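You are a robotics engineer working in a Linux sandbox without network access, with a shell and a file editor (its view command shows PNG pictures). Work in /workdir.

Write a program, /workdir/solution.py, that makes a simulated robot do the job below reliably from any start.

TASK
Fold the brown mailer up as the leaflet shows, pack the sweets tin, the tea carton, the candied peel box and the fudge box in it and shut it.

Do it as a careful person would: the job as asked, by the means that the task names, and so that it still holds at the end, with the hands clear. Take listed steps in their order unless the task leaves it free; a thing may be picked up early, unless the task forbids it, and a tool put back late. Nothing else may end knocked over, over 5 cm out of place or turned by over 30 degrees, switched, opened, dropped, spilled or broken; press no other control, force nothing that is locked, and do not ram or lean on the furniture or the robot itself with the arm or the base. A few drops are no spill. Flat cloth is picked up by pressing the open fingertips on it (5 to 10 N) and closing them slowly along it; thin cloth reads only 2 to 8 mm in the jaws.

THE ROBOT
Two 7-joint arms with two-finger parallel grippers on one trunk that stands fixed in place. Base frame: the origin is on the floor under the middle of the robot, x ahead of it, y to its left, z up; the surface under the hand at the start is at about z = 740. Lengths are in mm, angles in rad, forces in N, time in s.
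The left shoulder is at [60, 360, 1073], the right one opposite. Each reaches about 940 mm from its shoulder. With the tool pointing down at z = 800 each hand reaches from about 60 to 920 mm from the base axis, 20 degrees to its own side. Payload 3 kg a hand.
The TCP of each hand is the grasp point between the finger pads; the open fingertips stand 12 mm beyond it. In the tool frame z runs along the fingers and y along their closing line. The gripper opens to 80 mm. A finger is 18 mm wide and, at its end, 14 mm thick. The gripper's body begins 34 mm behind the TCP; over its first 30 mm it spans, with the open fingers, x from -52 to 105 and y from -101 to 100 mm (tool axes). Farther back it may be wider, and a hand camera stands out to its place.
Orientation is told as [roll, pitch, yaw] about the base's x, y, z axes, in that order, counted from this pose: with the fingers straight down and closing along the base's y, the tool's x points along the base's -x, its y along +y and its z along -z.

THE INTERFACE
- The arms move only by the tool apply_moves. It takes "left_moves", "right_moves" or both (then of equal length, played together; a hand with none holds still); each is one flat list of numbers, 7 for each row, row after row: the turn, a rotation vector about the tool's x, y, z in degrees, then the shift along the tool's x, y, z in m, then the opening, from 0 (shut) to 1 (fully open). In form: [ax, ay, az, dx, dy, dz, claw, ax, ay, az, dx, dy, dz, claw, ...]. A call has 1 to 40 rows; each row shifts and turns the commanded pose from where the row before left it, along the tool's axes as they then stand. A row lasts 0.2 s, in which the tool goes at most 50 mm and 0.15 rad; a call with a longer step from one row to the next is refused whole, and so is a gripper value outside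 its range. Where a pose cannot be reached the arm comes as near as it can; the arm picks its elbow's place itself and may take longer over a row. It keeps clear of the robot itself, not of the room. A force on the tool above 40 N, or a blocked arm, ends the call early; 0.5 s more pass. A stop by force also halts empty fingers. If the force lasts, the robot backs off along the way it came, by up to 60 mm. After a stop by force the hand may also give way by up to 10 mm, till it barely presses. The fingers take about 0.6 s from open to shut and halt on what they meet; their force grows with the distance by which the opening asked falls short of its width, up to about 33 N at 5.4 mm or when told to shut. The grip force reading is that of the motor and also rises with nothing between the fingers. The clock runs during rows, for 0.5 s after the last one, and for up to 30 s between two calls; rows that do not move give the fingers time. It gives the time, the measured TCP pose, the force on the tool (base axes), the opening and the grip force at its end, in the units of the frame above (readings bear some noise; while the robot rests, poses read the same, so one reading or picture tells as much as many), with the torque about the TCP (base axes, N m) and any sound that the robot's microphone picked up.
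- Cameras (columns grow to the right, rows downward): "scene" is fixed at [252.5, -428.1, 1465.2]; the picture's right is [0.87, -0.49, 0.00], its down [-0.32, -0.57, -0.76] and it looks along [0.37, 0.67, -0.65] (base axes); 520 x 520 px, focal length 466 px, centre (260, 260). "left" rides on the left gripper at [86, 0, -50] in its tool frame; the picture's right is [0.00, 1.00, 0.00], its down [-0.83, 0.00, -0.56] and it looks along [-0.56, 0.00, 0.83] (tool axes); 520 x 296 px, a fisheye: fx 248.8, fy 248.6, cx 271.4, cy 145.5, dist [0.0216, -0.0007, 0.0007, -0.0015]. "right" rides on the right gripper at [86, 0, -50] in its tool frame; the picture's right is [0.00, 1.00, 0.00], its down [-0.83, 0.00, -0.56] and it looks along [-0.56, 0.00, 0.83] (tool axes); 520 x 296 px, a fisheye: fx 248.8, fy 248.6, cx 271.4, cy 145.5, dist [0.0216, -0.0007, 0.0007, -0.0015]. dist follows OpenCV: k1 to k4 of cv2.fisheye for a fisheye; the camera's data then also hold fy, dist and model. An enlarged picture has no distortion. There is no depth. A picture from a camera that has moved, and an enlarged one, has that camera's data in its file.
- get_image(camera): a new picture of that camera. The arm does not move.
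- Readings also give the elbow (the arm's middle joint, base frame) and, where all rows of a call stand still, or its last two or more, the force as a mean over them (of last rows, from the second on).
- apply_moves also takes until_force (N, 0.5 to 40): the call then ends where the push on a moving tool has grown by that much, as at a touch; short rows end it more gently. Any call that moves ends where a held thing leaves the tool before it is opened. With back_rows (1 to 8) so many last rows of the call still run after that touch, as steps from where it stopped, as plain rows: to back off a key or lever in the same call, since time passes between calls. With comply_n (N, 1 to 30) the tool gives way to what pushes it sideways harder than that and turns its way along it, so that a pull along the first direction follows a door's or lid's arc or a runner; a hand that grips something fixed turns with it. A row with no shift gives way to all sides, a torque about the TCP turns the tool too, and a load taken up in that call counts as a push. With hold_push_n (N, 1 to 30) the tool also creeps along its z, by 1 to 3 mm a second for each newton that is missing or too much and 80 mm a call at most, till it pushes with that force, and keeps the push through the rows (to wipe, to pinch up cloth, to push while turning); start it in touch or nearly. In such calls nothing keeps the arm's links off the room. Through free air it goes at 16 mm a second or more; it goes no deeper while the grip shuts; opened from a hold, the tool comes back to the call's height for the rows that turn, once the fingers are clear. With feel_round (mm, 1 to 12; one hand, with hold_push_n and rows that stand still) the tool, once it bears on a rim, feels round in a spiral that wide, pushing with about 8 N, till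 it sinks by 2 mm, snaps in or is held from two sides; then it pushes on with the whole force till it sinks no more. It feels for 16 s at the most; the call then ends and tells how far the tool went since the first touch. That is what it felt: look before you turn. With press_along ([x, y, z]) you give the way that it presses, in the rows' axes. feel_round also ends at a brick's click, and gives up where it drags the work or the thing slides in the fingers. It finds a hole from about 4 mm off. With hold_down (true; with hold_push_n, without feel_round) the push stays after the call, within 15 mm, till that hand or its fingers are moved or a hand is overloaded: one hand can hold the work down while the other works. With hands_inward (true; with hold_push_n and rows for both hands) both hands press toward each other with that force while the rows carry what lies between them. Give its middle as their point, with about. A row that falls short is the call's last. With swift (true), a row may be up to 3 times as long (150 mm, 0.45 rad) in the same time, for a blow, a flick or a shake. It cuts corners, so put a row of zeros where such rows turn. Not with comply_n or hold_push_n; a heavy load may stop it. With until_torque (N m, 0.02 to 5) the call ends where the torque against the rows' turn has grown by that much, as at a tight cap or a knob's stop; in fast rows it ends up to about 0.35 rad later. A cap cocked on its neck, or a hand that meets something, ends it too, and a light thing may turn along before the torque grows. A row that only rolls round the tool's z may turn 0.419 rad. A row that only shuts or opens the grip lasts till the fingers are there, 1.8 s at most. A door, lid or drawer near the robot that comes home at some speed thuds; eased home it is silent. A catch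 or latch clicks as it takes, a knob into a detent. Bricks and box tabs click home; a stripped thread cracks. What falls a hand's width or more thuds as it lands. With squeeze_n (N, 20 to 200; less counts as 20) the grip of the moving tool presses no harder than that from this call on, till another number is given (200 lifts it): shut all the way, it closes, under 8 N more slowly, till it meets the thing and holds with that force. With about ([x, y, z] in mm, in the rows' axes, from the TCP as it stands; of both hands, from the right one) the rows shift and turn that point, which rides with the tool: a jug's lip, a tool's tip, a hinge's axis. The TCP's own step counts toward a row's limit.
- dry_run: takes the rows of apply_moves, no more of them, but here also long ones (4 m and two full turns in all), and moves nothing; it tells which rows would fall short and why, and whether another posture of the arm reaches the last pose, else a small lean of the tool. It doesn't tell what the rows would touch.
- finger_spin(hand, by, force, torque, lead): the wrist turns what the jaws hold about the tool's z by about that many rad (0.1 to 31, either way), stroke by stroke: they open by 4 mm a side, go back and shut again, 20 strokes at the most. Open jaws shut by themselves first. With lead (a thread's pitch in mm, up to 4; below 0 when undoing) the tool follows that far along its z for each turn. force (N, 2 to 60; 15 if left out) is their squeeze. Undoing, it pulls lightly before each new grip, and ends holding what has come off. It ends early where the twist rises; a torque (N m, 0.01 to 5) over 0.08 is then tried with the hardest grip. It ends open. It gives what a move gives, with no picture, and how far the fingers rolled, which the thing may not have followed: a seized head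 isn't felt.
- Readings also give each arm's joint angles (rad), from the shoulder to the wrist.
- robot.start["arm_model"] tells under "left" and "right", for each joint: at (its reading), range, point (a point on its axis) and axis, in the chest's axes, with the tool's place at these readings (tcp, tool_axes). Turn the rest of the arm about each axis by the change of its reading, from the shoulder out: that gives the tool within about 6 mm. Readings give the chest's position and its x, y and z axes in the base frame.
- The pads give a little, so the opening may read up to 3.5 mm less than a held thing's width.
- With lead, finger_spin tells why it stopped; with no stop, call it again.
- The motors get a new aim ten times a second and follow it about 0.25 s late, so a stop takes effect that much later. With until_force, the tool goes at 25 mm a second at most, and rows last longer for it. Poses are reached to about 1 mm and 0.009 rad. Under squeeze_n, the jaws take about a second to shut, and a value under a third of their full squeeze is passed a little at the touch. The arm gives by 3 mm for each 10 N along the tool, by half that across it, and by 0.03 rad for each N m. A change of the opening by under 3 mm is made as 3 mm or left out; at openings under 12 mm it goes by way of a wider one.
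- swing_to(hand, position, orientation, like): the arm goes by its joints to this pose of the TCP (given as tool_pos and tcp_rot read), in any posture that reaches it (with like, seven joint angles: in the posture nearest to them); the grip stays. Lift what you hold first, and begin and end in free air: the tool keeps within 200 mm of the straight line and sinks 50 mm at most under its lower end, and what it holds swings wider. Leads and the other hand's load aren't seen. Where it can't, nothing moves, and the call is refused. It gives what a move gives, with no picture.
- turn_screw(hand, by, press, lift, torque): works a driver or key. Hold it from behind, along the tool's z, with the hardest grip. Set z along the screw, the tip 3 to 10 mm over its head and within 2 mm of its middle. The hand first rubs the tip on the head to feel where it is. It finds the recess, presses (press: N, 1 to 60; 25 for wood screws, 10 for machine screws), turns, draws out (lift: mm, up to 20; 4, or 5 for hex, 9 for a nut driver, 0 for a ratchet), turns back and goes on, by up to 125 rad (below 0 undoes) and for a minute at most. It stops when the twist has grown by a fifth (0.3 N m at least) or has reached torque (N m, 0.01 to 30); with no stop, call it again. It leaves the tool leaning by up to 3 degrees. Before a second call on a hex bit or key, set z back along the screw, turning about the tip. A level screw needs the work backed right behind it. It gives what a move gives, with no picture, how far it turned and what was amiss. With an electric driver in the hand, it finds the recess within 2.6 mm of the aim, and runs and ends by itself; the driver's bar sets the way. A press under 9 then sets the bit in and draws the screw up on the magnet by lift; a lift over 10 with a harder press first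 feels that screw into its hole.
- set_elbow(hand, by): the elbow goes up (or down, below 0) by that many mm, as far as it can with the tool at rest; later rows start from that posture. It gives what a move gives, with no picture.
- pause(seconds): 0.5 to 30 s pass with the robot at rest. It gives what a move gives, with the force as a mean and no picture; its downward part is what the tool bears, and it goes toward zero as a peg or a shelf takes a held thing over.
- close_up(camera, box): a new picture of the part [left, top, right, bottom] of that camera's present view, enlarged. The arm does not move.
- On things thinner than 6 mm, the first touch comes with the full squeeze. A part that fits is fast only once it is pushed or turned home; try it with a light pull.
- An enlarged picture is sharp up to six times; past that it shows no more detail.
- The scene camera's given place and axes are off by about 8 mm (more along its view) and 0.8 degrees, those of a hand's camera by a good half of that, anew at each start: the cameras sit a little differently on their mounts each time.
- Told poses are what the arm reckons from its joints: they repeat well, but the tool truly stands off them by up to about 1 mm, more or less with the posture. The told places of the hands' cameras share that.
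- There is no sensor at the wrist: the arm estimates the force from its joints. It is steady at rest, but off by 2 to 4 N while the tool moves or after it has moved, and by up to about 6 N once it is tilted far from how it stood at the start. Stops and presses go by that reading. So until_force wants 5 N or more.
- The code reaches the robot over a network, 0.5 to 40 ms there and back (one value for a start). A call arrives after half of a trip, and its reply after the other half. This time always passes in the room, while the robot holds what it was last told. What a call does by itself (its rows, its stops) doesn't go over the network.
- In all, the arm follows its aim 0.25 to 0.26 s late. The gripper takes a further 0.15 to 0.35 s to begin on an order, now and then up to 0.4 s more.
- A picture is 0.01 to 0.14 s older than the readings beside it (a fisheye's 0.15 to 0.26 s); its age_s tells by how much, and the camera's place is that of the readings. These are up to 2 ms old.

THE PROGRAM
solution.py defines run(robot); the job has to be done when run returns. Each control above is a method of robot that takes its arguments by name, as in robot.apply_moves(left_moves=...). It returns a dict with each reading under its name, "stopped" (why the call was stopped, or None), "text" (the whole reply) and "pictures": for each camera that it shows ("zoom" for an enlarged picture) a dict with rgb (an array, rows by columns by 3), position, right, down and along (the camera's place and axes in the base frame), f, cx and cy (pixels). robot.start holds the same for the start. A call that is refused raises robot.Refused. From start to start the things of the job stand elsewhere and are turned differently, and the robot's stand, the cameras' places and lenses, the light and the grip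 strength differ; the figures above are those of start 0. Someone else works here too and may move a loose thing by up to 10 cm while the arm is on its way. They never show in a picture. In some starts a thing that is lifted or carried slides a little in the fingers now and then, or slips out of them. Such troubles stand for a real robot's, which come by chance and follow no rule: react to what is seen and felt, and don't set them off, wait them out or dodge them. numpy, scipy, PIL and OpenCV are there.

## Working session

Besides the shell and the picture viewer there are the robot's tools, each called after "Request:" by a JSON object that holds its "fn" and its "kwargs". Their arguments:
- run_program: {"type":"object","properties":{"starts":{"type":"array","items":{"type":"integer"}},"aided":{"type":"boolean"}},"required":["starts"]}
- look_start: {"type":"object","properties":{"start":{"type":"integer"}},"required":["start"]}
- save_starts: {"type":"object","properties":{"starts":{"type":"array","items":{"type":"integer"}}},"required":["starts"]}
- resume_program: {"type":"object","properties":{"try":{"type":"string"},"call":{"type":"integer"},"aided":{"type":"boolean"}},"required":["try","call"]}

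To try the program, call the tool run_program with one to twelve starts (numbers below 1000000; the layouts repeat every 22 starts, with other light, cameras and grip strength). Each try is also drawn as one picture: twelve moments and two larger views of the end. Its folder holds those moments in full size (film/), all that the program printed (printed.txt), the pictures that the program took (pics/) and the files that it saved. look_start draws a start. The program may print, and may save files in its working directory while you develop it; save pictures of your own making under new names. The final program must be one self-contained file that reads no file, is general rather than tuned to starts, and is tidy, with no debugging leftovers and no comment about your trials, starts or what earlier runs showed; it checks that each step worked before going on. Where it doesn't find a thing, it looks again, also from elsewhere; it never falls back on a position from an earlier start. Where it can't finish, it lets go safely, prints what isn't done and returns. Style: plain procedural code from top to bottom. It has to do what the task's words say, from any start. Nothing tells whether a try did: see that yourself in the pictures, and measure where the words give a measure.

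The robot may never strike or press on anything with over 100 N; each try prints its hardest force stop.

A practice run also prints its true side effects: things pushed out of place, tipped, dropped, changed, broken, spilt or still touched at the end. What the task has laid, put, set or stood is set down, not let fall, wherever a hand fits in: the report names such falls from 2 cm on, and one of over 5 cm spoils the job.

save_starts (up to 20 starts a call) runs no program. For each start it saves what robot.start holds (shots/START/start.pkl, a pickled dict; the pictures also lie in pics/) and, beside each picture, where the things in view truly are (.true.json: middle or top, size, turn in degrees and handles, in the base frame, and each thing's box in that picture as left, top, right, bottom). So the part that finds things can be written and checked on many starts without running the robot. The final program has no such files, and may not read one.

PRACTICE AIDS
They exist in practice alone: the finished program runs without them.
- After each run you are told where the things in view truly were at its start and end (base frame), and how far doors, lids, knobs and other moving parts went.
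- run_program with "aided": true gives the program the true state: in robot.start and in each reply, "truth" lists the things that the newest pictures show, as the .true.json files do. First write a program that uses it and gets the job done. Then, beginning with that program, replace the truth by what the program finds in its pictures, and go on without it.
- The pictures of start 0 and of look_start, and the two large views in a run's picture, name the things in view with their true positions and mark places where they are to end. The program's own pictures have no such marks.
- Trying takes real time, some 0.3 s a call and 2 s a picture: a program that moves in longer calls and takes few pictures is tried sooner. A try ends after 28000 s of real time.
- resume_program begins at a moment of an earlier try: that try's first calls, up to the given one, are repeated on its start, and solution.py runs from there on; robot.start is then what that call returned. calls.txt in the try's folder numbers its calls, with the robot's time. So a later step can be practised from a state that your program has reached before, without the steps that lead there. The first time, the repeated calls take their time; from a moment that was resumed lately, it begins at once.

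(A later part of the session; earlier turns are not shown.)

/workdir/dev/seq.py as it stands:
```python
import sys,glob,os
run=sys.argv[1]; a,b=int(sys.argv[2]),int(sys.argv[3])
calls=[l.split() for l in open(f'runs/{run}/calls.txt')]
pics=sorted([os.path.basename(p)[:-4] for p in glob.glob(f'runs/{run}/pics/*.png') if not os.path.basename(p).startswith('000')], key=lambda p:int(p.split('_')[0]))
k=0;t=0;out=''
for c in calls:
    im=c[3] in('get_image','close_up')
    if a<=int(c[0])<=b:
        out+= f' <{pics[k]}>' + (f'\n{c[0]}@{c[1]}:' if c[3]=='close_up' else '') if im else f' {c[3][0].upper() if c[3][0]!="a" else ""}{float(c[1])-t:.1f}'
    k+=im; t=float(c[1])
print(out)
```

Request:
{"fn": "run_program", "kwargs": {"starts": [68,71,74,75,84,86]}}

```text
start 68: the program ran to its end; ended at 173 s after 137 calls; force stops 0; side effects: none; picture: runs/121_start68/film.png
truly, at the start (base frame, mm): brown mailer middle [563.0, 153.0, 741.0], turned -95.0 degrees; sweets tin middle [544.0, 437.0, 750.0], turned -1.0 degrees; brown mailer inside top [567.0, 153.0, 743.0], turned -95.0 degrees; tea carton middle [644.0, 496.0, 750.0], turned 43.0 degrees; candied peel box middle [753.0, 469.0, 749.0], turned 83.0 degrees; fudge box middle [745.0, 365.0, 750.0], turned 179.0 degrees; brown mailer right front ear middle [464.0, 46.0, 741.0], turned to -0.0 degrees (shut 90.0, open 0.0); brown mailer front wall middle [474.0, 161.0, 741.0], turned to 0.0 degrees (shut 90.0, open 0.0); brown mailer right outer wall middle [552.0, 29.0, 741.0], turned to -0.0 degrees (shut 90.0, open 0.0); brown mailer left front ear middle [485.0, 277.0, 741.0], turned to -0.0 degrees (shut 90.0, open 0.0); brown mailer right wall top middle [549.0, -6.0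, 741.0], turned to 0.0 degrees (shut 90.0, open 0.0); brown mailer right inner wall middle [546.0, -40.0, 741.0], turned to 0.0 degrees (shut 90.0, open 0.0); brown mailer left inner wall middle [581.0, 347.0, 741.0], turned to 0.0 degrees (shut 90.0, open 0.0); brown mailer left wall top middle [578.0, 313.0, 741.0], turned to 0.0 degrees (shut 90.0, open 0.0); brown mailer left outer wall middle [575.0, 278.0, 741.0], turned to -0.0 degrees (shut 90.0, open 0.0); holder side middle [475.0, -185.0, 766.0], turned -90.0 degrees
truly, at the end (base frame, mm): brown mailer middle [531.0, 142.0, 742.0], turned -90.0 degrees; sweets tin middle [544.0, 437.0, 750.0], turned -1.0 degrees; brown mailer inside top [535.0, 142.0, 743.0], turned -90.0 degrees; tea carton middle [644.0, 496.0, 750.0], turned 43.0 degrees; candied peel box middle [753.0, 469.0, 749.0], turned 83.0 degrees; fudge box middle [745.0, 365.0, 750.0], turned 179.0 degrees; holder side middle [567.0, -185.0, 766.0], turned -90.0 degrees; holder side middle [521.0, -185.0, 766.0], turned -90.0 degrees; brown mailer right inner wall middle [533.0, -52.0, 742.0], turned to -0.0 degrees (shut 90.0, open 0.0); brown mailer left inner wall middle [529.0, 336.0, 742.0], turned to 0.0 degrees (shut 90.0, open 0.0); brown mailer right wall top middle [532.0, -18.0, 742.0], turned to -0.0 degrees (shut 90.0, open 0.0); brown mailer left wall top middle [530.0, 302.0, 742.0], turned to 0.1 degrees (shut 90.0, open 0.0); holder side middle [475.0, -185.0, 766.0], turned -90.0 degrees; brown mailer right outer wall middle [532.0, 17.0, 742.0], turned to 0.0 degrees (shut 90.0, open 0.0); brown mailer left outer wall middle [530.0, 267.0, 742.0], turned to -0.0 degrees (shut 90.0, open 0.0); brown mailer left back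 ear middle [619.0, 259.0, 742.0], turned to -0.0 degrees (shut 90.0, open 0.0)
truly, parts that move: brown mailer right front ear turns from 90 (shut) to 0 (open) degrees: -0 at the start, -0 to 0.2 on the way, 0.1 at the end; brown mailer front wall turns from 90 (shut) to 0 (open) degrees: 0 at the start, 0 to 0 on the way, -0 at the end; brown mailer right outer wall turns from 90 (shut) to 0 (open) degrees: -0 at the start, -0 to -0 on the way, 0 at the end; brown mailer left front ear turns from 90 (shut) to 0 (open) degrees: -0 at the start, -0 to -0 on the way, 0 at the end; brown mailer right wall top turns from 90 (shut) to 0 (open) degrees: 0 at the start, 0 to 0 on the way, -0 at the end; brown mailer right inner wall turns from 90 (shut) to 0 (open) degrees: 0 at the start, 0 to 0 on the way, -0 at the end; brown mailer left inner wall turns from 90 (shut) to 0 (open) degrees: 0 at the start, 0 to 0 on the way, 0 at the end; brown mailer left wall top turns from 90 (shut) to 0 (open) degrees: 0 at the start, 0 to 0.2 on the way, 0.1 at the end
Stopped, as the blank does not get to the table's edge. Not done: raising the front wall, breaking the back crease, raising the back wall, folding the left ears in, folding the right ears in, rolling the left side wall over, rolling the right side wall over, packing the goods, folding the left wing, folding the right wing, folding the tuck, shutting the lid.

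start 71: the program ran to its end; ended at 799 s after 458 calls; force stops 1, the hardest at 43 N; side effects: none; picture: runs/121_start71/film.png
truly, at the start (base frame, mm): brown mailer middle [518.0, 119.0, 741.0], turned -86.0 degrees; sweets tin middle [437.0, 539.0, 750.0], turned -26.0 degrees; brown mailer inside top [522.0, 119.0, 743.0], turned -86.0 degrees; tea carton middle [450.0, 412.0, 750.0], turned 154.0 degrees; candied peel box middle [604.0, 364.0, 749.0], turned 148.0 degrees; fudge box middle [546.0, 528.0, 750.0], turned 145.0 degrees; brown mailer right front ear middle [437.0, -3.0, 741.0], turned to -0.0 degrees (shut 90.0, open 0.0); brown mailer right outer wall middle [527.0, -6.0, 741.0], turned to -0.0 degrees (shut 90.0, open 0.0); brown mailer front wall middle [428.0, 113.0, 741.0], turned to 0.0 degrees (shut 90.0, open 0.0); brown mailer right wall top middle [529.0, -41.0, 741.0], turned to 0.0 degrees (shut 90.0, open 0.0); brown mailer right inner wall middle [531.0, -75.0, 741.0], turned to 0.0 degrees (shut 90.0, open 0.0); brown mailer right back ear middle [615.0, 9.0, 741.0], turned to 0.0 degrees (shut 90.0, open 0.0); brown mailer back wall middle [609.0, 125.0, 741.0], turned to -0.0 degrees (shut 90.0, open 0.0); brown mailer left front ear middle [422.0, 229.0, 741.0], turned to -0.0 degrees (shut 90.0, open 0.0); brown mailer left outer wall middle [510.0, 244.0, 741.0], turned to -0.0 degrees (shut 90.0, open 0.0); holder side middle [471.0, -185.0, 766.0], turned -90.0 degrees
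truly, at the end (base frame, mm): brown mailer middle [485.0, 132.0, 741.0], turned -113.0 degrees; brown mailer right wall top middle [450.0, 49.0, 805.0], turned to 78.8 degrees (shut 90.0, open 0.0); brown mailer left wall top middle [520.0, 215.0, 805.0], turned to 79.2 degrees (shut 90.0, open 0.0); brown mailer right outer wall middle [449.0, 46.0, 773.0], turned to 89.7 degrees (shut 90.0, open 0.0); brown mailer right lid wing middle [454.0, 58.0, 780.0], turned to 95.2 degrees (shut 90.0, open 0.0); brown mailer right inner wall middle [452.0, 52.0, 775.0], turned to 100.4 degrees (shut 90.0, open 0.0); holder side middle [425.0, -185.0, 766.0], turned -90.0 degrees; brown mailer left outer wall middle [521.0, 218.0, 773.0], turned to 89.7 degrees (shut 90.0, open 0.0); brown mailer left inner wall middle [518.0, 212.0, 775.0], turned to 100.0 degrees (shut 90.0, open 0.0); holder side middle [471.0, -185.0, 766.0], turned -90.0 degrees; holder side middle [517.0, -185.0, 766.0], turned -90.0 degrees; brown mailer lid middle [485.0, 132.0, 803.0], turned to 90.1 degrees (shut 90.0, open 0.0); brown mailer front wall middle [430.0, 155.0, 773.0], turned to 89.1 degrees (shut 90.0, open 0.0); brown mailer back wall middle [539.0, 109.0, 773.0], turned to 91.2 degrees (shut 90.0, open 0.0); napkin middle [722.0, -158.0, 757.0], its own corners [[735.0, -177.0, 740.0], [763.0, -254.0, 768.0], [617.0, -258.0, 741.0], [639.0, -81.0, 741.0]], 32% lying open
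truly, parts that move: brown mailer right front ear turns from 90 (shut) to 0 (open) degrees: -0 at the start, -30.4 to 140.4 on the way, 89.5 at the end; brown mailer right outer wall turns from 90 (shut) to 0 (open) degrees: -0 at the start, -0.5 to 90.4 on the way, 89.7 at the end; brown mailer front wall turns from 90 (shut) to 0 (open) degrees: 0 at the start, 0 to 147.7 on the way, 89.1 at the end; brown mailer right wall top turns from 90 (shut) to 0 (open) degrees: 0 at the start, -0.3 to 88.6 on the way, 78.8 at the end; brown mailer right inner wall turns from 90 (shut) to 0 (open) degrees: 0 at the start, -0.2 to 104.9 on the way, 100.4 at the end; brown mailer right back ear turns from 90 (shut) to 0 (open) degrees: 0 at the start, -5.1 to 130 on the way, 89.5 at the end; brown mailer back wall turns from 90 (shut) to 0 (open) degrees: -0 at the start, -0 to 138.1 on the way, 91.2 at the end; brown mailer left front ear turns from 90 (shut) to 0 (open) degrees: -0 at the start, -30.4 to 143.2 on the way, 89.5 at the end
While rolling the right side wall over: stopped in row 6 (right hand): the force on the tool passed its limit at 43 N (the readings are from after the stop).
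The mailer is folded, packed and shut.

start 74: the program ran to its end; ended at 725 s after 417 calls; force stops 0; side effects: none; picture: runs/121_start74/film.png
truly, at the start (base frame, mm): brown mailer middle [485.0, 157.0, 741.0], turned -102.0 degrees; sweets tin middle [551.0, 457.0, 750.0], turned -47.0 degrees; brown mailer inside top [489.0, 156.0, 743.0], turned -102.0 degrees; tea carton middle [676.0, 316.0, 750.0], turned -123.0 degrees; candied peel box middle [775.0, 293.0, 749.0], turned 22.0 degrees; fudge box middle [714.0, 434.0, 750.0], turned -126.0 degrees; brown mailer right outer wall middle [458.0, 35.0, 741.0], turned to -0.0 degrees (shut 90.0, open 0.0); brown mailer right wall top middle [451.0, 1.0, 741.0], turned to 0.0 degrees (shut 90.0, open 0.0); brown mailer right back ear middle [547.0, 25.0, 741.0], turned to 0.0 degrees (shut 90.0, open 0.0); brown mailer right inner wall middle [444.0, -32.0, 741.0], turned to 0.0 degrees (shut 90.0, open 0.0); brown mailer right front ear middle [373.0, 63.0, 741.0], turned to -0.0 degrees (shut 90.0, open 0.0); brown mailer back wall middle [574.0, 138.0, 741.0], turned to -0.0 degrees (shut 90.0, open 0.0); brown mailer front wall middle [397.0, 177.0, 741.0], turned to 0.0 degrees (shut 90.0, open 0.0); brown mailer right lid wing middle [639.0, 16.0, 741.0], turned to 0.0 degrees (shut 90.0, open 0.0); brown mailer lid middle [660.0, 119.0, 741.0], turned to -0.0 degrees (shut 90.0, open 0.0); brown mailer left outer wall middle [512.0, 279.0, 741.0], turned to -0.0 degrees (shut 90.0, open 0.0)
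truly, at the end (base frame, mm): brown mailer middle [477.0, 113.0, 741.0], turned -116.0 degrees; brown mailer right wall top middle [438.0, 32.0, 805.0], turned to 80.6 degrees (shut 90.0, open 0.0); brown mailer left wall top middle [516.0, 194.0, 805.0], turned to 79.4 degrees (shut 90.0, open 0.0); brown mailer right outer wall middle [436.0, 29.0, 773.0], turned to 89.6 degrees (shut 90.0, open 0.0); brown mailer right lid wing middle [442.0, 41.0, 780.0], turned to 95.6 degrees (shut 90.0, open 0.0); brown mailer right inner wall middle [439.0, 35.0, 775.0], turned to 98.7 degrees (shut 90.0, open 0.0); brown mailer left outer wall middle [518.0, 197.0, 773.0], turned to 89.7 degrees (shut 90.0, open 0.0); brown mailer left inner wall middle [514.0, 191.0, 775.0], turned to 99.8 degrees (shut 90.0, open 0.0); holder side middle [425.0, -235.0, 766.0], turned -90.0 degrees; brown mailer lid middle [477.0, 113.0, 803.0], turned to 90.0 degrees (shut 90.0, open 0.0); holder side middle [471.0, -235.0, 766.0], turned -90.0 degrees; brown mailer tuck flap middle [426.0, 137.0, 774.0], turned to 89.7 degrees (shut 90.0, open 0.0); brown mailer front wall middle [423.0, 139.0, 773.0], turned to 89.2 degrees (shut 90.0, open 0.0); holder side middle [517.0, -235.0, 766.0], turned -90.0 degrees; brown mailer back wall middle [529.0, 87.0, 773.0], turned to 91.1 degrees (shut 90.0, open 0.0); napkin middle [722.0, -208.0, 757.0], its own corners [[735.0, -227.0, 740.0], [763.0, -304.0, 768.0], [617.0, -308.0, 741.0], [639.0, -131.0, 741.0]], 32% lying open
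truly, parts that move: brown mailer right outer wall turns from 90 (shut) to 0 (open) degrees: -0 at the start, -0.9 to 90.4 on the way, 89.6 at the end; brown mailer right wall top turns from 90 (shut) to 0 (open) degrees: 0 at the start, -0.5 to 98.2 on the way, 80.6 at the end; brown mailer right back ear turns from 90 (shut) to 0 (open) degrees: 0 at the start, -5.5 to 131.5 on the way, 89.5 at the end; brown mailer right inner wall turns from 90 (shut) to 0 (open) degrees: 0 at the start, -0.1 to 105.6 on the way, 98.7 at the end; brown mailer right front ear turns from 90 (shut) to 0 (open) degrees: -0 at the start, -35.1 to 141.5 on the way, 89.5 at the end; brown mailer back wall turns from 90 (shut) to 0 (open) degrees: -0 at the start, -0 to 138.3 on the way, 91.1 at the end; brown mailer front wall turns from 90 (shut) to 0 (open) degrees: 0 at the start, 0 to 148.7 on the way, 89.2 at the end; brown mailer right lid wing turns from 90 (shut) to 0 (open) degrees: 0 at the start, 0 to 165.9 on the way, 95.6 at the end
The mailer is folded, packed and shut.

start 75: the program ran to its end; ended at 223 s after 123 calls; force stops 1, the hardest at 40 N; side effects: none; picture: runs/121_start75/film.png
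truly, at the start (base frame, mm): brown mailer middle [408.0, 125.0, 741.0], turned -118.0 degrees; sweets tin middle [452.0, 483.0, 750.0], turned 135.0 degrees; brown mailer inside top [411.0, 123.0, 743.0], turned -118.0 degrees; tea carton middle [575.0, 464.0, 750.0], turned 3.0 degrees; candied peel box middle [614.0, 247.0, 749.0], turned -63.0 degrees; fudge box middle [474.0, 391.0, 750.0], turned 156.0 degrees; brown mailer lid middle [566.0, 40.0, 741.0], turned to -0.0 degrees (shut 90.0, open 0.0); brown mailer back wall middle [488.0, 82.0, 741.0], turned to -0.0 degrees (shut 90.0, open 0.0); brown mailer right lid wing middle [516.0, -53.0, 741.0], turned to 0.0 degrees (shut 90.0, open 0.0); brown mailer right back ear middle [431.0, -20.0, 741.0], turned to 0.0 degrees (shut 90.0, open 0.0); brown mailer tuck flap middle [641.0, -1.0, 741.0], turned to -0.0 degrees (shut 90.0, open 0.0); brown mailer left lid wing middle [616.0, 132.0, 741.0], turned to 0.0 degrees (shut 90.0, open 0.0); brown mailer left back ear middle [542.0, 185.0, 741.0], turned to 0.0 degrees (shut 90.0, open 0.0); brown mailer right outer wall middle [348.0, 15.0, 741.0], turned to -0.0 degrees (shut 90.0, open 0.0); brown mailer right wall top middle [332.0, -15.0, 741.0], turned to 0.0 degrees (shut 90.0, open 0.0); brown mailer left front ear middle [385.0, 270.0, 741.0], turned to -0.0 degrees (shut 90.0, open 0.0)
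truly, at the end (base frame, mm): brown mailer middle [266.0, 168.0, 768.0], turned -115.0 degrees; sweets tin middle [452.0, 483.0, 750.0], turned 135.0 degrees; brown mailer inside top [269.0, 166.0, 768.0], turned -115.0 degrees; tea carton middle [575.0, 464.0, 750.0], turned 3.0 degrees; candied peel box middle [614.0, 247.0, 749.0], turned -63.0 degrees; fudge box middle [474.0, 391.0, 750.0], turned 156.0 degrees; brown mailer left front ear middle [271.0, 293.0, 825.0], turned to -15.0 degrees (shut 90.0, open 0.0); brown mailer right lid wing middle [379.0, -1.0, 742.0], turned to 0.0 degrees (shut 90.0, open 0.0); brown mailer right back ear middle [292.0, 27.0, 742.0], turned to 0.0 degrees (shut 90.0, open 0.0); brown mailer right front ear middle [173.0, 84.0, 825.0], turned to -16.3 degrees (shut 90.0, open 0.0); brown mailer right wall top middle [198.0, 23.0, 767.0], turned to 0.0 degrees (shut 90.0, open 0.0); brown mailer right inner wall middle [183.0, -8.0, 766.0], turned to -0.0 degrees (shut 90.0, open 0.0); brown mailer right outer wall middle [213.0, 55.0, 767.0], turned to -0.8 degrees (shut 90.0, open 0.0); brown mailer left wall top middle [333.0, 313.0, 769.0], turned to -0.4 degrees (shut 90.0, open 0.0); brown mailer left inner wall middle [348.0, 344.0, 769.0], turned to -0.1 degrees (shut 90.0, open 0.0); brown mailer left outer wall middle [319.0, 281.0, 769.0], turned to 0.7 degrees (shut 90.0, open 0.0)
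truly, parts that move: brown mailer lid turns from 90 (shut) to 0 (open) degrees: -0 at the start, -0.7 to 11 on the way, -0.7 at the end; brown mailer back wall turns from 90 (shut) to 0 (open) degrees: -0 at the start, -0 to 65.6 on the way, 27 at the end; brown mailer right lid wing turns from 90 (shut) to 0 (open) degrees: 0 at the start, 0 to 0 on the way, 0 at the end; brown mailer right back ear turns from 90 (shut) to 0 (open) degrees: 0 at the start, 0 to 0 on the way, 0 at the end; brown mailer tuck flap turns from 90 (shut) to 0 (open) degrees: -0 at the start, -0 to 3.4 on the way, 1.1 at the end; brown mailer left lid wing turns from 90 (shut) to 0 (open) degrees: 0 at the start, 0 to 0.4 on the way, 0.4 at the end; brown mailer left back ear turns from 90 (shut) to 0 (open) degrees: 0 at the start, 0 to 0.5 on the way, 0.5 at the end; brown mailer right outer wall turns from 90 (shut) to 0 (open) degrees: -0 at the start, -0.8 to 0.1 on the way, -0.8 at the end
While raising the back wall: stopped in row 5 (left hand): the force on the tool passed its limit at 40 N (the readings are from after the stop).
Stopped, as the mailer is not to be made out. Not done: raising the back wall, folding the left ears in, folding the right ears in, rolling the left side wall over, rolling the right side wall over, packing the goods, folding the left wing, folding the right wing, folding the tuck, shutting the lid.

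start 84: the program ran to its end; ended at 857 s after 481 calls; force stops 0; side effects: none; picture: runs/121_start84/film.png
truly, at the start (base frame, mm): brown mailer middle [535.0, 90.0, 741.0], turned -72.0 degrees; sweets tin middle [402.0, 455.0, 750.0], turned -6.0 degrees; brown mailer inside top [539.0, 91.0, 743.0], turned -72.0 degrees; tea carton middle [414.0, 338.0, 750.0], turned -155.0 degrees; candied peel box middle [592.0, 313.0, 749.0], turned -103.0 degrees; fudge box middle [698.0, 381.0, 750.0], turned -148.0 degrees; brown mailer right back ear middle [655.0, 6.0, 741.0], turned to 0.0 degrees (shut 90.0, open 0.0); brown mailer right lid wing middle [739.0, 44.0, 741.0], turned to 0.0 degrees (shut 90.0, open 0.0); brown mailer right wall top middle [583.0, -62.0, 741.0], turned to 0.0 degrees (shut 90.0, open 0.0); brown mailer right outer wall middle [573.0, -29.0, 741.0], turned to -0.0 degrees (shut 90.0, open 0.0); brown mailer right inner wall middle [594.0, -95.0, 741.0], turned to 0.0 degrees (shut 90.0, open 0.0); brown mailer back wall middle [621.0, 117.0, 741.0], turned to -0.0 degrees (shut 90.0, open 0.0); brown mailer lid middle [706.0, 144.0, 741.0], turned to -0.0 degrees (shut 90.0, open 0.0); napkin middle [672.0, -208.0, 757.0], its own corners [[685.0, -227.0, 740.0], [713.0, -304.0, 768.0], [567.0, -308.0, 741.0], [589.0, -131.0, 741.0]], 32% lying open; brown mailer right front ear middle [485.0, -48.0, 741.0], turned to -0.0 degrees (shut 90.0, open 0.0); brown mailer tuck flap middle [787.0, 170.0, 741.0], turned to -0.0 degrees (shut 90.0, open 0.0)
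truly, at the end (base frame, mm): brown mailer left wall top middle [462.0, 164.0, 805.0], turned to 80.1 degrees (shut 90.0, open 0.0); brown mailer right wall top middle [428.0, -13.0, 805.0], turned to 80.2 degrees (shut 90.0, open 0.0); holder side middle [375.0, -235.0, 766.0], turned -90.0 degrees; holder side middle [420.0, -238.0, 766.0], turned -90.0 degrees; brown mailer right front ear middle [396.0, -7.0, 772.0], turned to 89.5 degrees (shut 90.0, open 0.0); brown mailer left outer wall middle [463.0, 167.0, 773.0], turned to 89.6 degrees (shut 90.0, open 0.0); brown mailer right outer wall middle [428.0, -17.0, 773.0], turned to 89.6 degrees (shut 90.0, open 0.0); brown mailer left lid wing middle [460.0, 154.0, 779.0], turned to 95.1 degrees (shut 90.0, open 0.0); brown mailer left inner wall middle [461.0, 160.0, 775.0], turned to 99.1 degrees (shut 90.0, open 0.0); brown mailer right lid wing middle [431.0, -3.0, 779.0], turned to 95.3 degrees (shut 90.0, open 0.0); brown mailer right inner wall middle [429.0, -10.0, 775.0], turned to 99.0 degrees (shut 90.0, open 0.0); holder side middle [467.0, -235.0, 766.0], turned -90.0 degrees; brown mailer lid middle [445.0, 75.0, 803.0], turned to 90.7 degrees (shut 90.0, open 0.0); brown mailer tuck flap middle [390.0, 86.0, 773.0], turned to 89.0 degrees (shut 90.0, open 0.0); brown mailer front wall middle [387.0, 86.0, 773.0], turned to 89.2 degrees (shut 90.0, open 0.0); brown mailer back wall middle [503.0, 64.0, 773.0], turned to 91.2 degrees (shut 90.0, open 0.0)
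truly, parts that move: brown mailer right back ear turns from 90 (shut) to 0 (open) degrees: 0 at the start, -5.3 to 131.5 on the way, 89.5 at the end; brown mailer right lid wing turns from 90 (shut) to 0 (open) degrees: 0 at the start, 0 to 163.6 on the way, 95.3 at the end; brown mailer right wall top turns from 90 (shut) to 0 (open) degrees: 0 at the start, -0.4 to 98.2 on the way, 80.2 at the end; brown mailer right outer wall turns from 90 (shut) to 0 (open) degrees: -0 at the start, -0 to 90.4 on the way, 89.6 at the end; brown mailer right inner wall turns from 90 (shut) to 0 (open) degrees: 0 at the start, 0 to 108.4 on the way, 99 at the end; brown mailer back wall turns from 90 (shut) to 0 (open) degrees: -0 at the start, -0 to 138.1 on the way, 91.2 at the end; brown mailer lid turns from 90 (shut) to 0 (open) degrees: -0 at the start, -1.6 to 90.7 on the way, 90.7 at the end; brown mailer right front ear turns from 90 (shut) to 0 (open) degrees: -0 at the start, -34.2 to 140.9 on the way, 89.5 at the end
While raising the back wall: the right hand fell short by 161 mm.
While packing the tea carton: it does not lie as it did.
While packing the tea carton: the right hand has no clear way to its next place.
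While packing the fudge box: it does not lie as it did.
The mailer is folded, packed and shut.

start 86: the program ran to its end; ended at 704 s after 419 calls; force stops 0; side effects: none; picture: runs/121_start86/film.png
truly, at the start (base frame, mm): brown mailer middle [541.0, 125.0, 741.0], turned -95.0 degrees; sweets tin middle [545.0, 440.0, 750.0], turned 40.0 degrees; brown mailer inside top [545.0, 125.0, 743.0], turned -95.0 degrees; tea carton middle [693.0, 305.0, 750.0], turned -16.0 degrees; candied peel box middle [640.0, 445.0, 749.0], turned 109.0 degrees; fudge box middle [785.0, 461.0, 750.0], turned 84.0 degrees; brown mailer right outer wall middle [531.0, 1.0, 741.0], turned to -0.0 degrees (shut 90.0, open 0.0); brown mailer right front ear middle [443.0, 17.0, 741.0], turned to -0.0 degrees (shut 90.0, open 0.0); brown mailer right wall top middle [528.0, -34.0, 741.0], turned to 0.0 degrees (shut 90.0, open 0.0); brown mailer right inner wall middle [526.0, -68.0, 741.0], turned to 0.0 degrees (shut 90.0, open 0.0); brown mailer right back ear middle [621.0, 2.0, 741.0], turned to 0.0 degrees (shut 90.0, open 0.0); brown mailer front wall middle [451.0, 132.0, 741.0], turned to 0.0 degrees (shut 90.0, open 0.0); brown mailer left inner wall middle [557.0, 319.0, 741.0], turned to 0.0 degrees (shut 90.0, open 0.0); brown mailer left front ear middle [462.0, 248.0, 741.0], turned to -0.0 degrees (shut 90.0, open 0.0); brown mailer left wall top middle [554.0, 285.0, 741.0], turned to 0.0 degrees (shut 90.0, open 0.0); brown mailer back wall middle [632.0, 118.0, 741.0], turned to -0.0 degrees (shut 90.0, open 0.0)
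truly, at the end (base frame, mm): brown mailer middle [536.0, 97.0, 741.0], turned -114.0 degrees; brown mailer right wall top middle [500.0, 14.0, 805.0], turned to 80.0 degrees (shut 90.0, open 0.0); brown mailer left wall top middle [572.0, 179.0, 805.0], turned to 79.7 degrees (shut 90.0, open 0.0); brown mailer right outer wall middle [499.0, 11.0, 773.0], turned to 89.6 degrees (shut 90.0, open 0.0); brown mailer right front ear middle [470.0, 27.0, 772.0], turned to 89.5 degrees (shut 90.0, open 0.0); brown mailer right lid wing middle [504.0, 24.0, 780.0], turned to 95.8 degrees (shut 90.0, open 0.0); brown mailer left front ear middle [542.0, 192.0, 772.0], turned to 89.5 degrees (shut 90.0, open 0.0); brown mailer right inner wall middle [501.0, 17.0, 775.0], turned to 99.2 degrees (shut 90.0, open 0.0); brown mailer left outer wall middle [574.0, 182.0, 773.0], turned to 89.6 degrees (shut 90.0, open 0.0); brown mailer left lid wing middle [568.0, 169.0, 780.0], turned to 95.8 degrees (shut 90.0, open 0.0); brown mailer left inner wall middle [571.0, 176.0, 775.0], turned to 99.6 degrees (shut 90.0, open 0.0); holder side middle [475.0, -235.0, 766.0], turned -90.0 degrees; holder side middle [521.0, -235.0, 766.0], turned -90.0 degrees; brown mailer lid middle [536.0, 96.0, 803.0], turned to 90.1 degrees (shut 90.0, open 0.0); holder side middle [567.0, -235.0, 766.0], turned -90.0 degrees; brown mailer tuck flap middle [484.0, 119.0, 774.0], turned to 89.6 degrees (shut 90.0, open 0.0)
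truly, parts that move: brown mailer right outer wall turns from 90 (shut) to 0 (open) degrees: -0 at the start, -0.2 to 90.4 on the way, 89.6 at the end; brown mailer right front ear turns from 90 (shut) to 0 (open) degrees: -0 at the start, -31 to 141.3 on the way, 89.5 at the end; brown mailer right wall top turns from 90 (shut) to 0 (open) degrees: 0 at the start, -0.4 to 98.2 on the way, 80 at the end; brown mailer right inner wall turns from 90 (shut) to 0 (open) degrees: 0 at the start, -0.2 to 109.9 on the way, 99.2 at the end; brown mailer right back ear turns from 90 (shut) to 0 (open) degrees: 0 at the start, -5 to 129.8 on the way, 89.5 at the end; brown mailer front wall turns from 90 (shut) to 0 (open) degrees: 0 at the start, 0 to 147.8 on the way, 89.2 at the end; brown mailer left inner wall turns from 90 (shut) to 0 (open) degrees: 0 at the start, 0 to 110.6 on the way, 99.6 at the end; brown mailer left front ear turns from 90 (shut) to 0 (open) degrees: -0 at the start, -31 to 144.9 on the way, 89.5 at the end
The mailer is folded, packed and shut.
```

View /workdir/runs/121_start68/film.png

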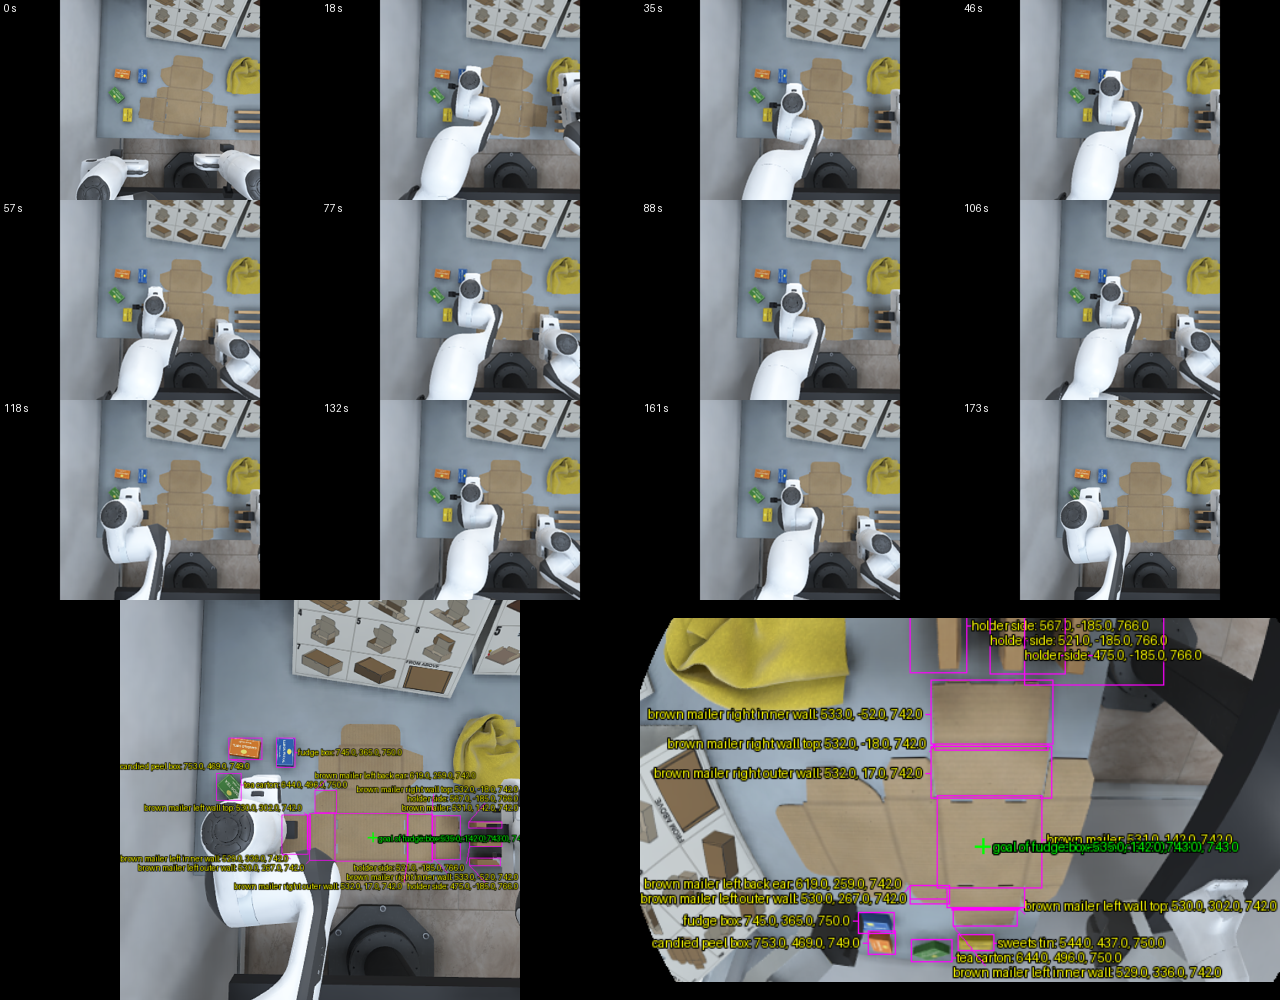

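View /workdir/runs/121_start75/film.png

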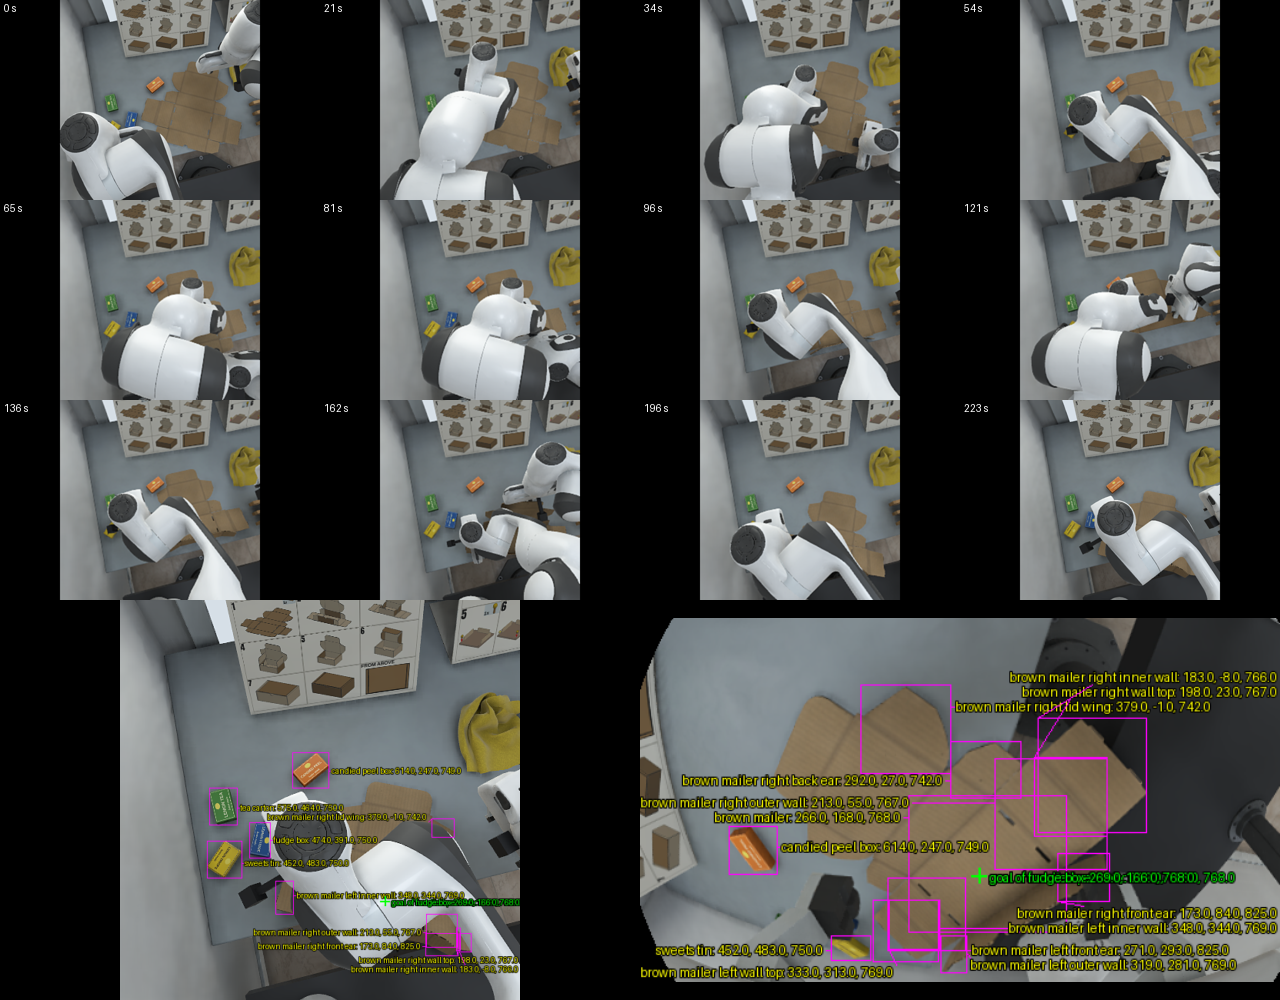

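```bash
cd /workdir; python3 dev/seq.py 121_start68 0 60; python3 dev/seq.py 121_start75 0 130; cat src/d_room.py; cat dev/common.py
```

```text
 S2.0 S1.8 P1.0 <004_left> <005_right> S3.1 S3.2 P1.0 <010_left> <011_right> <012_zoom>
11@12.2: S6.2 1.7 S1.7 1.5 P1.0 <020_left> <021_right> 1.5 1.7 1.9 1.7 1.1 0.9 S1.5 1.7 S1.8 1.7 P1.0 <036_left> <037_right> <038_zoom>
32@40.8: S3.7 1.8 S1.4 1.7 P1.0 <045_left> <046_right> 1.5 1.8 1.9 1.7 1.1 0.9 S1.6 1.6 S1.7 1.5 P1.0 <061_left> <062_right> <063_zoom>
53@66.7: S4.6 1.7 S1.4 1.5 P1.0 <071_left> <072_right>
 S2.3 0.9 S1.5 0.9 P1.0 <007_left> <008_right> S3.2 S3.5 P1.0 <013_left> <014_right> <015_zoom>
13@14.3: S6.8 2.1 S2.6 1.7 P1.0 <023_left> <024_right> 1.5 1.7 1.9 3.3 1.1 0.9 1.1 S1.4 1.5 1.1 S1.6 1.5 P1.0 <041_left> <042_right> <043_zoom>
36@48.2: S6.2 1.9 S2.5 P1.0 <050_left> <051_right> 1.3 1.3 1.1 1.5 3.3 1.7 5.1 1.1 P4.6 2.2 1.2 1.2 3.4 S2.2 S4.8 1.7 P1.0 <075_left> <076_right> <077_zoom>
62@98.5: S8.9 P1.0 <081_left> <082_right> 1.3 1.3 S2.7 1.4 1.0 1.6 2.9 P3.5 2.7 1.9 1.1 S1.9 1.4 S2.8 P1.0 <102_left> <103_right> <104_zoom>
84@137.0: S4.7 1.1 P1.0 <109_left> <110_right> 1.4 1.3 S4.4 1.9 1.3 6.3 1.3 1.3 1.6 S1.7 1.5 S4.2 1.7 P1.0 <128_left> <129_right> <130_zoom>
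106@174.7: S26.1 1.5 S3.8 2.0 S1.2 2.4 P1.0 <141_left> <142_right> 2.3 S4.3 S2.8 P1.0 <148_left> <149_right> <150_zoom>
122@223.2:


# ---------------------------------------------------------------- the room

def find_table(views):
    """The table's frame: its origin on the front edge, where the floor's colour ends, and x across that edge."""
    cell, x_range, y_range = 5, (-100, 1000), (-900, 900)
    points = table_grid(flat(0, 0, 0), x_range, y_range, cell)
    bare = cv2.dilate(footprint(S.mailer, flat(0, 0, 0), x_range, y_range, cell), np.ones((9, 9))) == 0
    slopes = np.zeros((2, *bare.shape))
    for view in views:
        floor, shown = from_above([view], [np.minimum(1, 2 * likeness(view, 'mailer'))], points)
        slopes += np.gradient(cv2.GaussianBlur(floor, (0, 0), 1)) * ndimage.binary_erosion(bare & (shown > 0), None, 3)
    best = -np.inf
    for yaw in np.arange(-75, 75, 0.5):
        way = np.array(cs(yaw))
        bins = np.maximum(0, points[..., :2] @ way / 3).astype(int)
        drop = ndimage.gaussian_filter1d(np.bincount(bins.ravel(), -np.tensordot(way, slopes, 1).ravel()), 2)
        drop = drop[40:int(way @ (S.mailer['x'], S.mailer['y']) / 3)]
        if len(drop) and drop.max() > best:
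            best, table = drop.max(), flat(*way * (3 * (np.argmax(drop) + 40.5)), yaw)
    return table


def distances(mask):
    return ndimage.distance_transform_edt(~mask) * MAP[2] if mask.any() else np.full(mask.shape, 999.0)


def find_wall(views):
    """How far along the table its end meets the wall, which shows as a straight step to a lighter and warmer grey."""
    points, steps = table_grid(S.table, (20, 450), *MAP[1:]), []
    for view in views:
        pixels = project(view, points)
        shade = sample(view.light + 2 * (view.hue[..., 0] - view.hue[..., 1]), pixels)
        shade[sample(view.usable, pixels) < 0.9] = np.nan
        steps.append(shade[:, 4:] - shade[:, :-4])
    along = np.arange(*MAP[1], MAP[2])[2:-2]
    step = np.ma.median(np.ma.masked_invalid(np.vstack(steps)), 0).filled(0)
    return along[np.argmax(step * (along > seen_from(S.table, place()[:3, 3])[1] + 200))]


def off_table(views):
    """A map of how far the hue is from that of the table round the blank; NaN where no view shows it."""
    points = table_grid(S.table, *MAP)
    near = distances(footprint(S.mailer, S.table, *MAP) > 0)
    ring = (near > 15) & (near < 90) & (seen_from(S.table, points)[..., 0] > 20)
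    maps = []
    for view in views:
        pixels = project(view, points)
        hue, shown = sample(view.hue, pixels), sample(view.usable, pixels) > 0.9
        table = hue[ring & shown & (np.abs(hue).max(2) < 0.15)]
        if len(table) > 100:
            maps.append(np.ma.array(hue - np.median(table, 0), mask=np.dstack([~shown] * 2)))
    return np.abs(np.ma.median(np.ma.array(maps), 0).filled(np.nan)).max(2)


def find_napkin(views):
    """The cells of the map that the yellow napkin covers; none if the views show too little of it."""
    masks = [(view.hue < (0.2, -0.5)).all(2) for view in views]
    yellow = from_above(views, masks, table_grid(S.table, *MAP))[0] > 0.7
    blobs = ndimage.label(ndimage.binary_closing(yellow & (S.layers['goods'][1] > 30), iterations=2))[0]
    napkin = blobs == 1 + np.argmax(np.bincount(blobs.ravel(), minlength=2)[1:])
    return napkin & (napkin.sum() > 400)


def map_room(views):
    """Maps the wall at the table's end, the tall and the low things on the table, and the cloth. Finds the goods."""
    u, v = np.moveaxis(seen_from(S.table, table_grid(S.table, *MAP))[..., :2], -1, 0)
    tint, beyond = off_table(views), v >= find_wall(views)
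    top = (u > 15) & (distances(beyond) > 15) & (distances(footprint(S.mailer, S.table, *MAP) > 0) > 10)
    pale = ndimage.binary_opening(top & ~(tint < 0.055) & ~(tint > 0.17), np.ones((6, 6)))
    taken = ndimage.binary_opening(top & ~(tint < 0.065), np.ones((2, 2)))
    tall = taken & (distances(pale) < 50)
    S.layers = dict(wall=(2000, distances(beyond)), tall=(350, distances(tall)))
    S.free = np.uint8((u > 0) & ~beyond & ~tall)
    S.goods = {}
    for name in GOODS:
        find_goods(views, name)
    blobs = ndimage.label(taken & ~tall & (S.layers['goods'][1] > 16))[0]
    low, cloth = (blobs > 0) & (np.bincount(blobs.ravel())[blobs] > 160), distances(find_napkin(views)) < 28
    S.layers.update(low=(52, distances(low & ~cloth)), cloth=(55, distances(low & cloth)))


def map_uncovered(views):
    """Adds the cloth to the map that lay under the blank or that it has drawn along."""
    points = table_grid(S.table, *MAP)
    tint, shown = from_above(views, [(np.abs(view.hue).max(2) > 0.6) for view in views], points)
    near = distances(footprint(S.mailer, S.table, *MAP) > 0) < 120
    taken = ndimage.binary_opening((tint > 0.9) & near & (S.free > 0) & (S.layers['goods'][1] > 40), np.ones((3, 3)))
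    S.layers['cloth'] = (55, np.minimum(S.layers['cloth'][1], distances(taken)))


def sightings(views, name, allowed, least):
    """The allowed places at which the views bear out at least this share of the outline of one of the goods."""
    fits = [fit(views, {**state, 'yaw': state['yaw'] + turned}, dict(x=10, y=10, yaw=10), (14, 10, 6, 3, 2))
            for state, match in search(views, name, S.table, MAP, allowed) if match > 0.42 for turned in (0, 90)]
    return [state for state, share in fits if share > least]


def find_goods(views, name, radius=None, least=0.6):
    """Searches for one of the goods, if need be only round its last place. Tells whether the pictures show it.

    Glare on it in one view can spoil the search in all of them together, so that each is then tried alone.
    """
    allowed = S.free > footprint(S.mailer, S.table, *MAP)
    if radius:
        allowed = allowed * (np.linalg.norm(table_grid(S.table, *MAP) - place(S.goods[name])[:3, 3], axis=2) < radius)
    found = sightings(views, name, allowed, least)
    if not found and not radius:
        found = [state for view in views for state in sightings([view], name, allowed, 0.85)]
    if found:
        S.goods[name] = max(found, key=lambda state: support(views, state))
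    map_goods()
    return bool(found)


def map_goods():
    covered = sum((footprint(state, S.table, *MAP) for state in S.goods.values()), np.zeros_like(S.free))
    S.layers['goods'] = (22, distances(covered > 0))


def look_from(hand, pose):
    """Takes a hand to a pose, or as near to it as suits its arm. Tells whether it got there."""
    way = unit((seen_from(place(), S.arms[hand].point[0]) - pose.T[:3, 3]) * (1, 1, 0))
    best, chosen, depth = 7, None, crowding(hand)
    for i, (pull, rise) in enumerate(((0, 0), (0, 50), (60, 0), (-60, 30), (120, 30), (-120, 60), (180, 60))):
        path = [shifted(pose, *way * pull + (0, 0, rise))]
        T = place() @ path[0].T
        cost = i / 2 + (depth(*hand_balls(T[:3, :3], T[:3, 3], pose.gap)) / 15) ** 2
        cost += ease(hand, path) + brushing(spot(S.mailer), path) if cost < best else 0
        if cost < best:
            best, chosen = cost, path
    try:
        if chosen:
            stage(hand, chosen)
    except Trouble:
        return False
    return bool(chosen)


def look_with_both(poses):
    """Takes pictures from a pose for each hand. A hand that finds no way to its pose tries again after the other."""
    for hand in [hand for hand, pose in poses.items() if not look_from(hand, pose)]:
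        look_from(hand, poses[hand])
    wait(0.5)
    return [take(hand) for hand in HANDS]


def look_round():
    """Looks at the mailer and the table round it from high in front and from the sides."""
    middle = carry(place(), (0, 55, 0))
    ahead = within(flat(*middle[:2], np.degrees(np.arctan2(middle[1], middle[0])) * 0.8 - 96))
    views = []
    for where in (lambda side: tips(side * 170, -170, 340, 0, -19, gap=80),
                  lambda side: tips(side * 190, -30, 230, side * 90, gap=80)):
        order = sorted(HANDS, key=lambda hand: np.linalg.norm(S.aim[hand][:2, 3] - middle[:2]))
        views += look_with_both({hand: moved(ahead, where(SIDE[hand])) for hand in order})
    return views + [take('scene', surface(S.mailer))]


def survey():
    """Finds the blank and maps the table. The blank's known outline also shows how the cameras sit."""
    views = [make_view(camera, picture) for camera, picture in S.robot.start['pictures'].items()]
    S.scene = next(view for view in views if view.camera == 'scene')
    for _ in range(3):
        S.mailer = search(views, 'mailer', flat(0, 0, 0), ((100, 1050), (-750, 750), 6))[0][0]
        S.mailer = fit(views, S.mailer, dict(x=30, y=30, yaw=10), (30, 20, 12, 6, 3), CAMERAS)[0]
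        views += look_round()
        S.mailer, share = fit(views, S.mailer, dict(x=10, y=10, yaw=3), (8, 5, 3, 2, 2), CAMERAS)
        if share > 0.55:
            S.table = find_table(views)
            map_room(views)
            return views
        views, S.mounts = views[-5:], {camera: np.zeros(6) for camera in CAMERAS}
    raise Trouble('the blank is not to be seen')
import sys,pickle,json,glob,time,os; sys.path.insert(0,'/workdir/dev')
for f in sorted(glob.glob('/workdir/src/[a-y]_*.py')): exec(compile(open(f).read(),f,'exec'))
from PIL import Image
np.set_printoptions(precision=2,suppress=True,linewidth=200)
def things(i):
    return {t['name']:t for f in glob.glob(f'/workdir/shots/{i}/pics/*.true.json') for t in json.load(open(f))['things']}
def draw(v,state,k=2,im=None):
    if im is None: im=cv2.resize(v.picture['rgb'],None,fx=k,fy=k,interpolation=cv2.INTER_CUBIC); im[cv2.resize(v.usable,None,fx=k,fy=k)<0.5]//=2
    e=rim(v,state)
    for p,f in zip(e.pixels,e.free):
        cv2.circle(im,tuple(np.round((p+0.5)*k-0.5).astype(int).tolist()),1,(255,0,0) if f else (0,0,255),-1)
    return im
def reset(s):
    S.cast={}; S.mounts={c:np.zeros(6) for c in('left','right','scene')}; S.gap={'left':80,'right':80}; S.reply=s; S.layers={}; S.doubts=[]; load_arms(s); S.aim={h:measured(h) for h in HANDS}
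def save(ims,n,name='pics/a.png'):
    ims=list(ims); H=max(i.shape[0] for i in ims); W=max(i.shape[1] for i in ims)
    ims=[np.pad(i,((0,H-i.shape[0]),(0,W-i.shape[1]),(0,0))) for i in ims]
    while len(ims)%n: ims.append(np.zeros_like(ims[0]))
    Image.fromarray(np.vstack([np.hstack(ims[i:i+n]) for i in range(0,len(ims),n)])).save('/workdir/'+name)
def ortho(v,T,xr,yr,cell,z=0):
    p=project(v,table_grid(T,xr,yr,cell,z)); return (cv2.remap(v.picture['rgb'],p.astype('f4'),None,cv2.INTER_LINEAR)*(0.4+0.6*(sample(v.usable,p)>0.9)[...,None])).astype('u1')
def load_run(run):
    d=pickle.load(open(f'/workdir/runs/{run}/shots.pkl','rb')); return d
def views_of(d,shots=None,start=True):
    reset(d['start']); V=[make_view(c,p) for c,p in d['start']['pictures'].items()]; S.scene=[v for v in V if v.camera=='scene'][0]
    if not start: V=[]
    for s in (d['shots'] if shots is None else shots):
        S.reply=s['reply']; S.gap=s['gap']; V.append(make_view(s['camera'],s['picture']))
    return V
def true_state(T,name='brown mailer'):
    t=T[name]; return dict(name=name.replace('brown ',''),x=t['centre'][0],y=t['centre'][1],yaw=t['yaw'])
```

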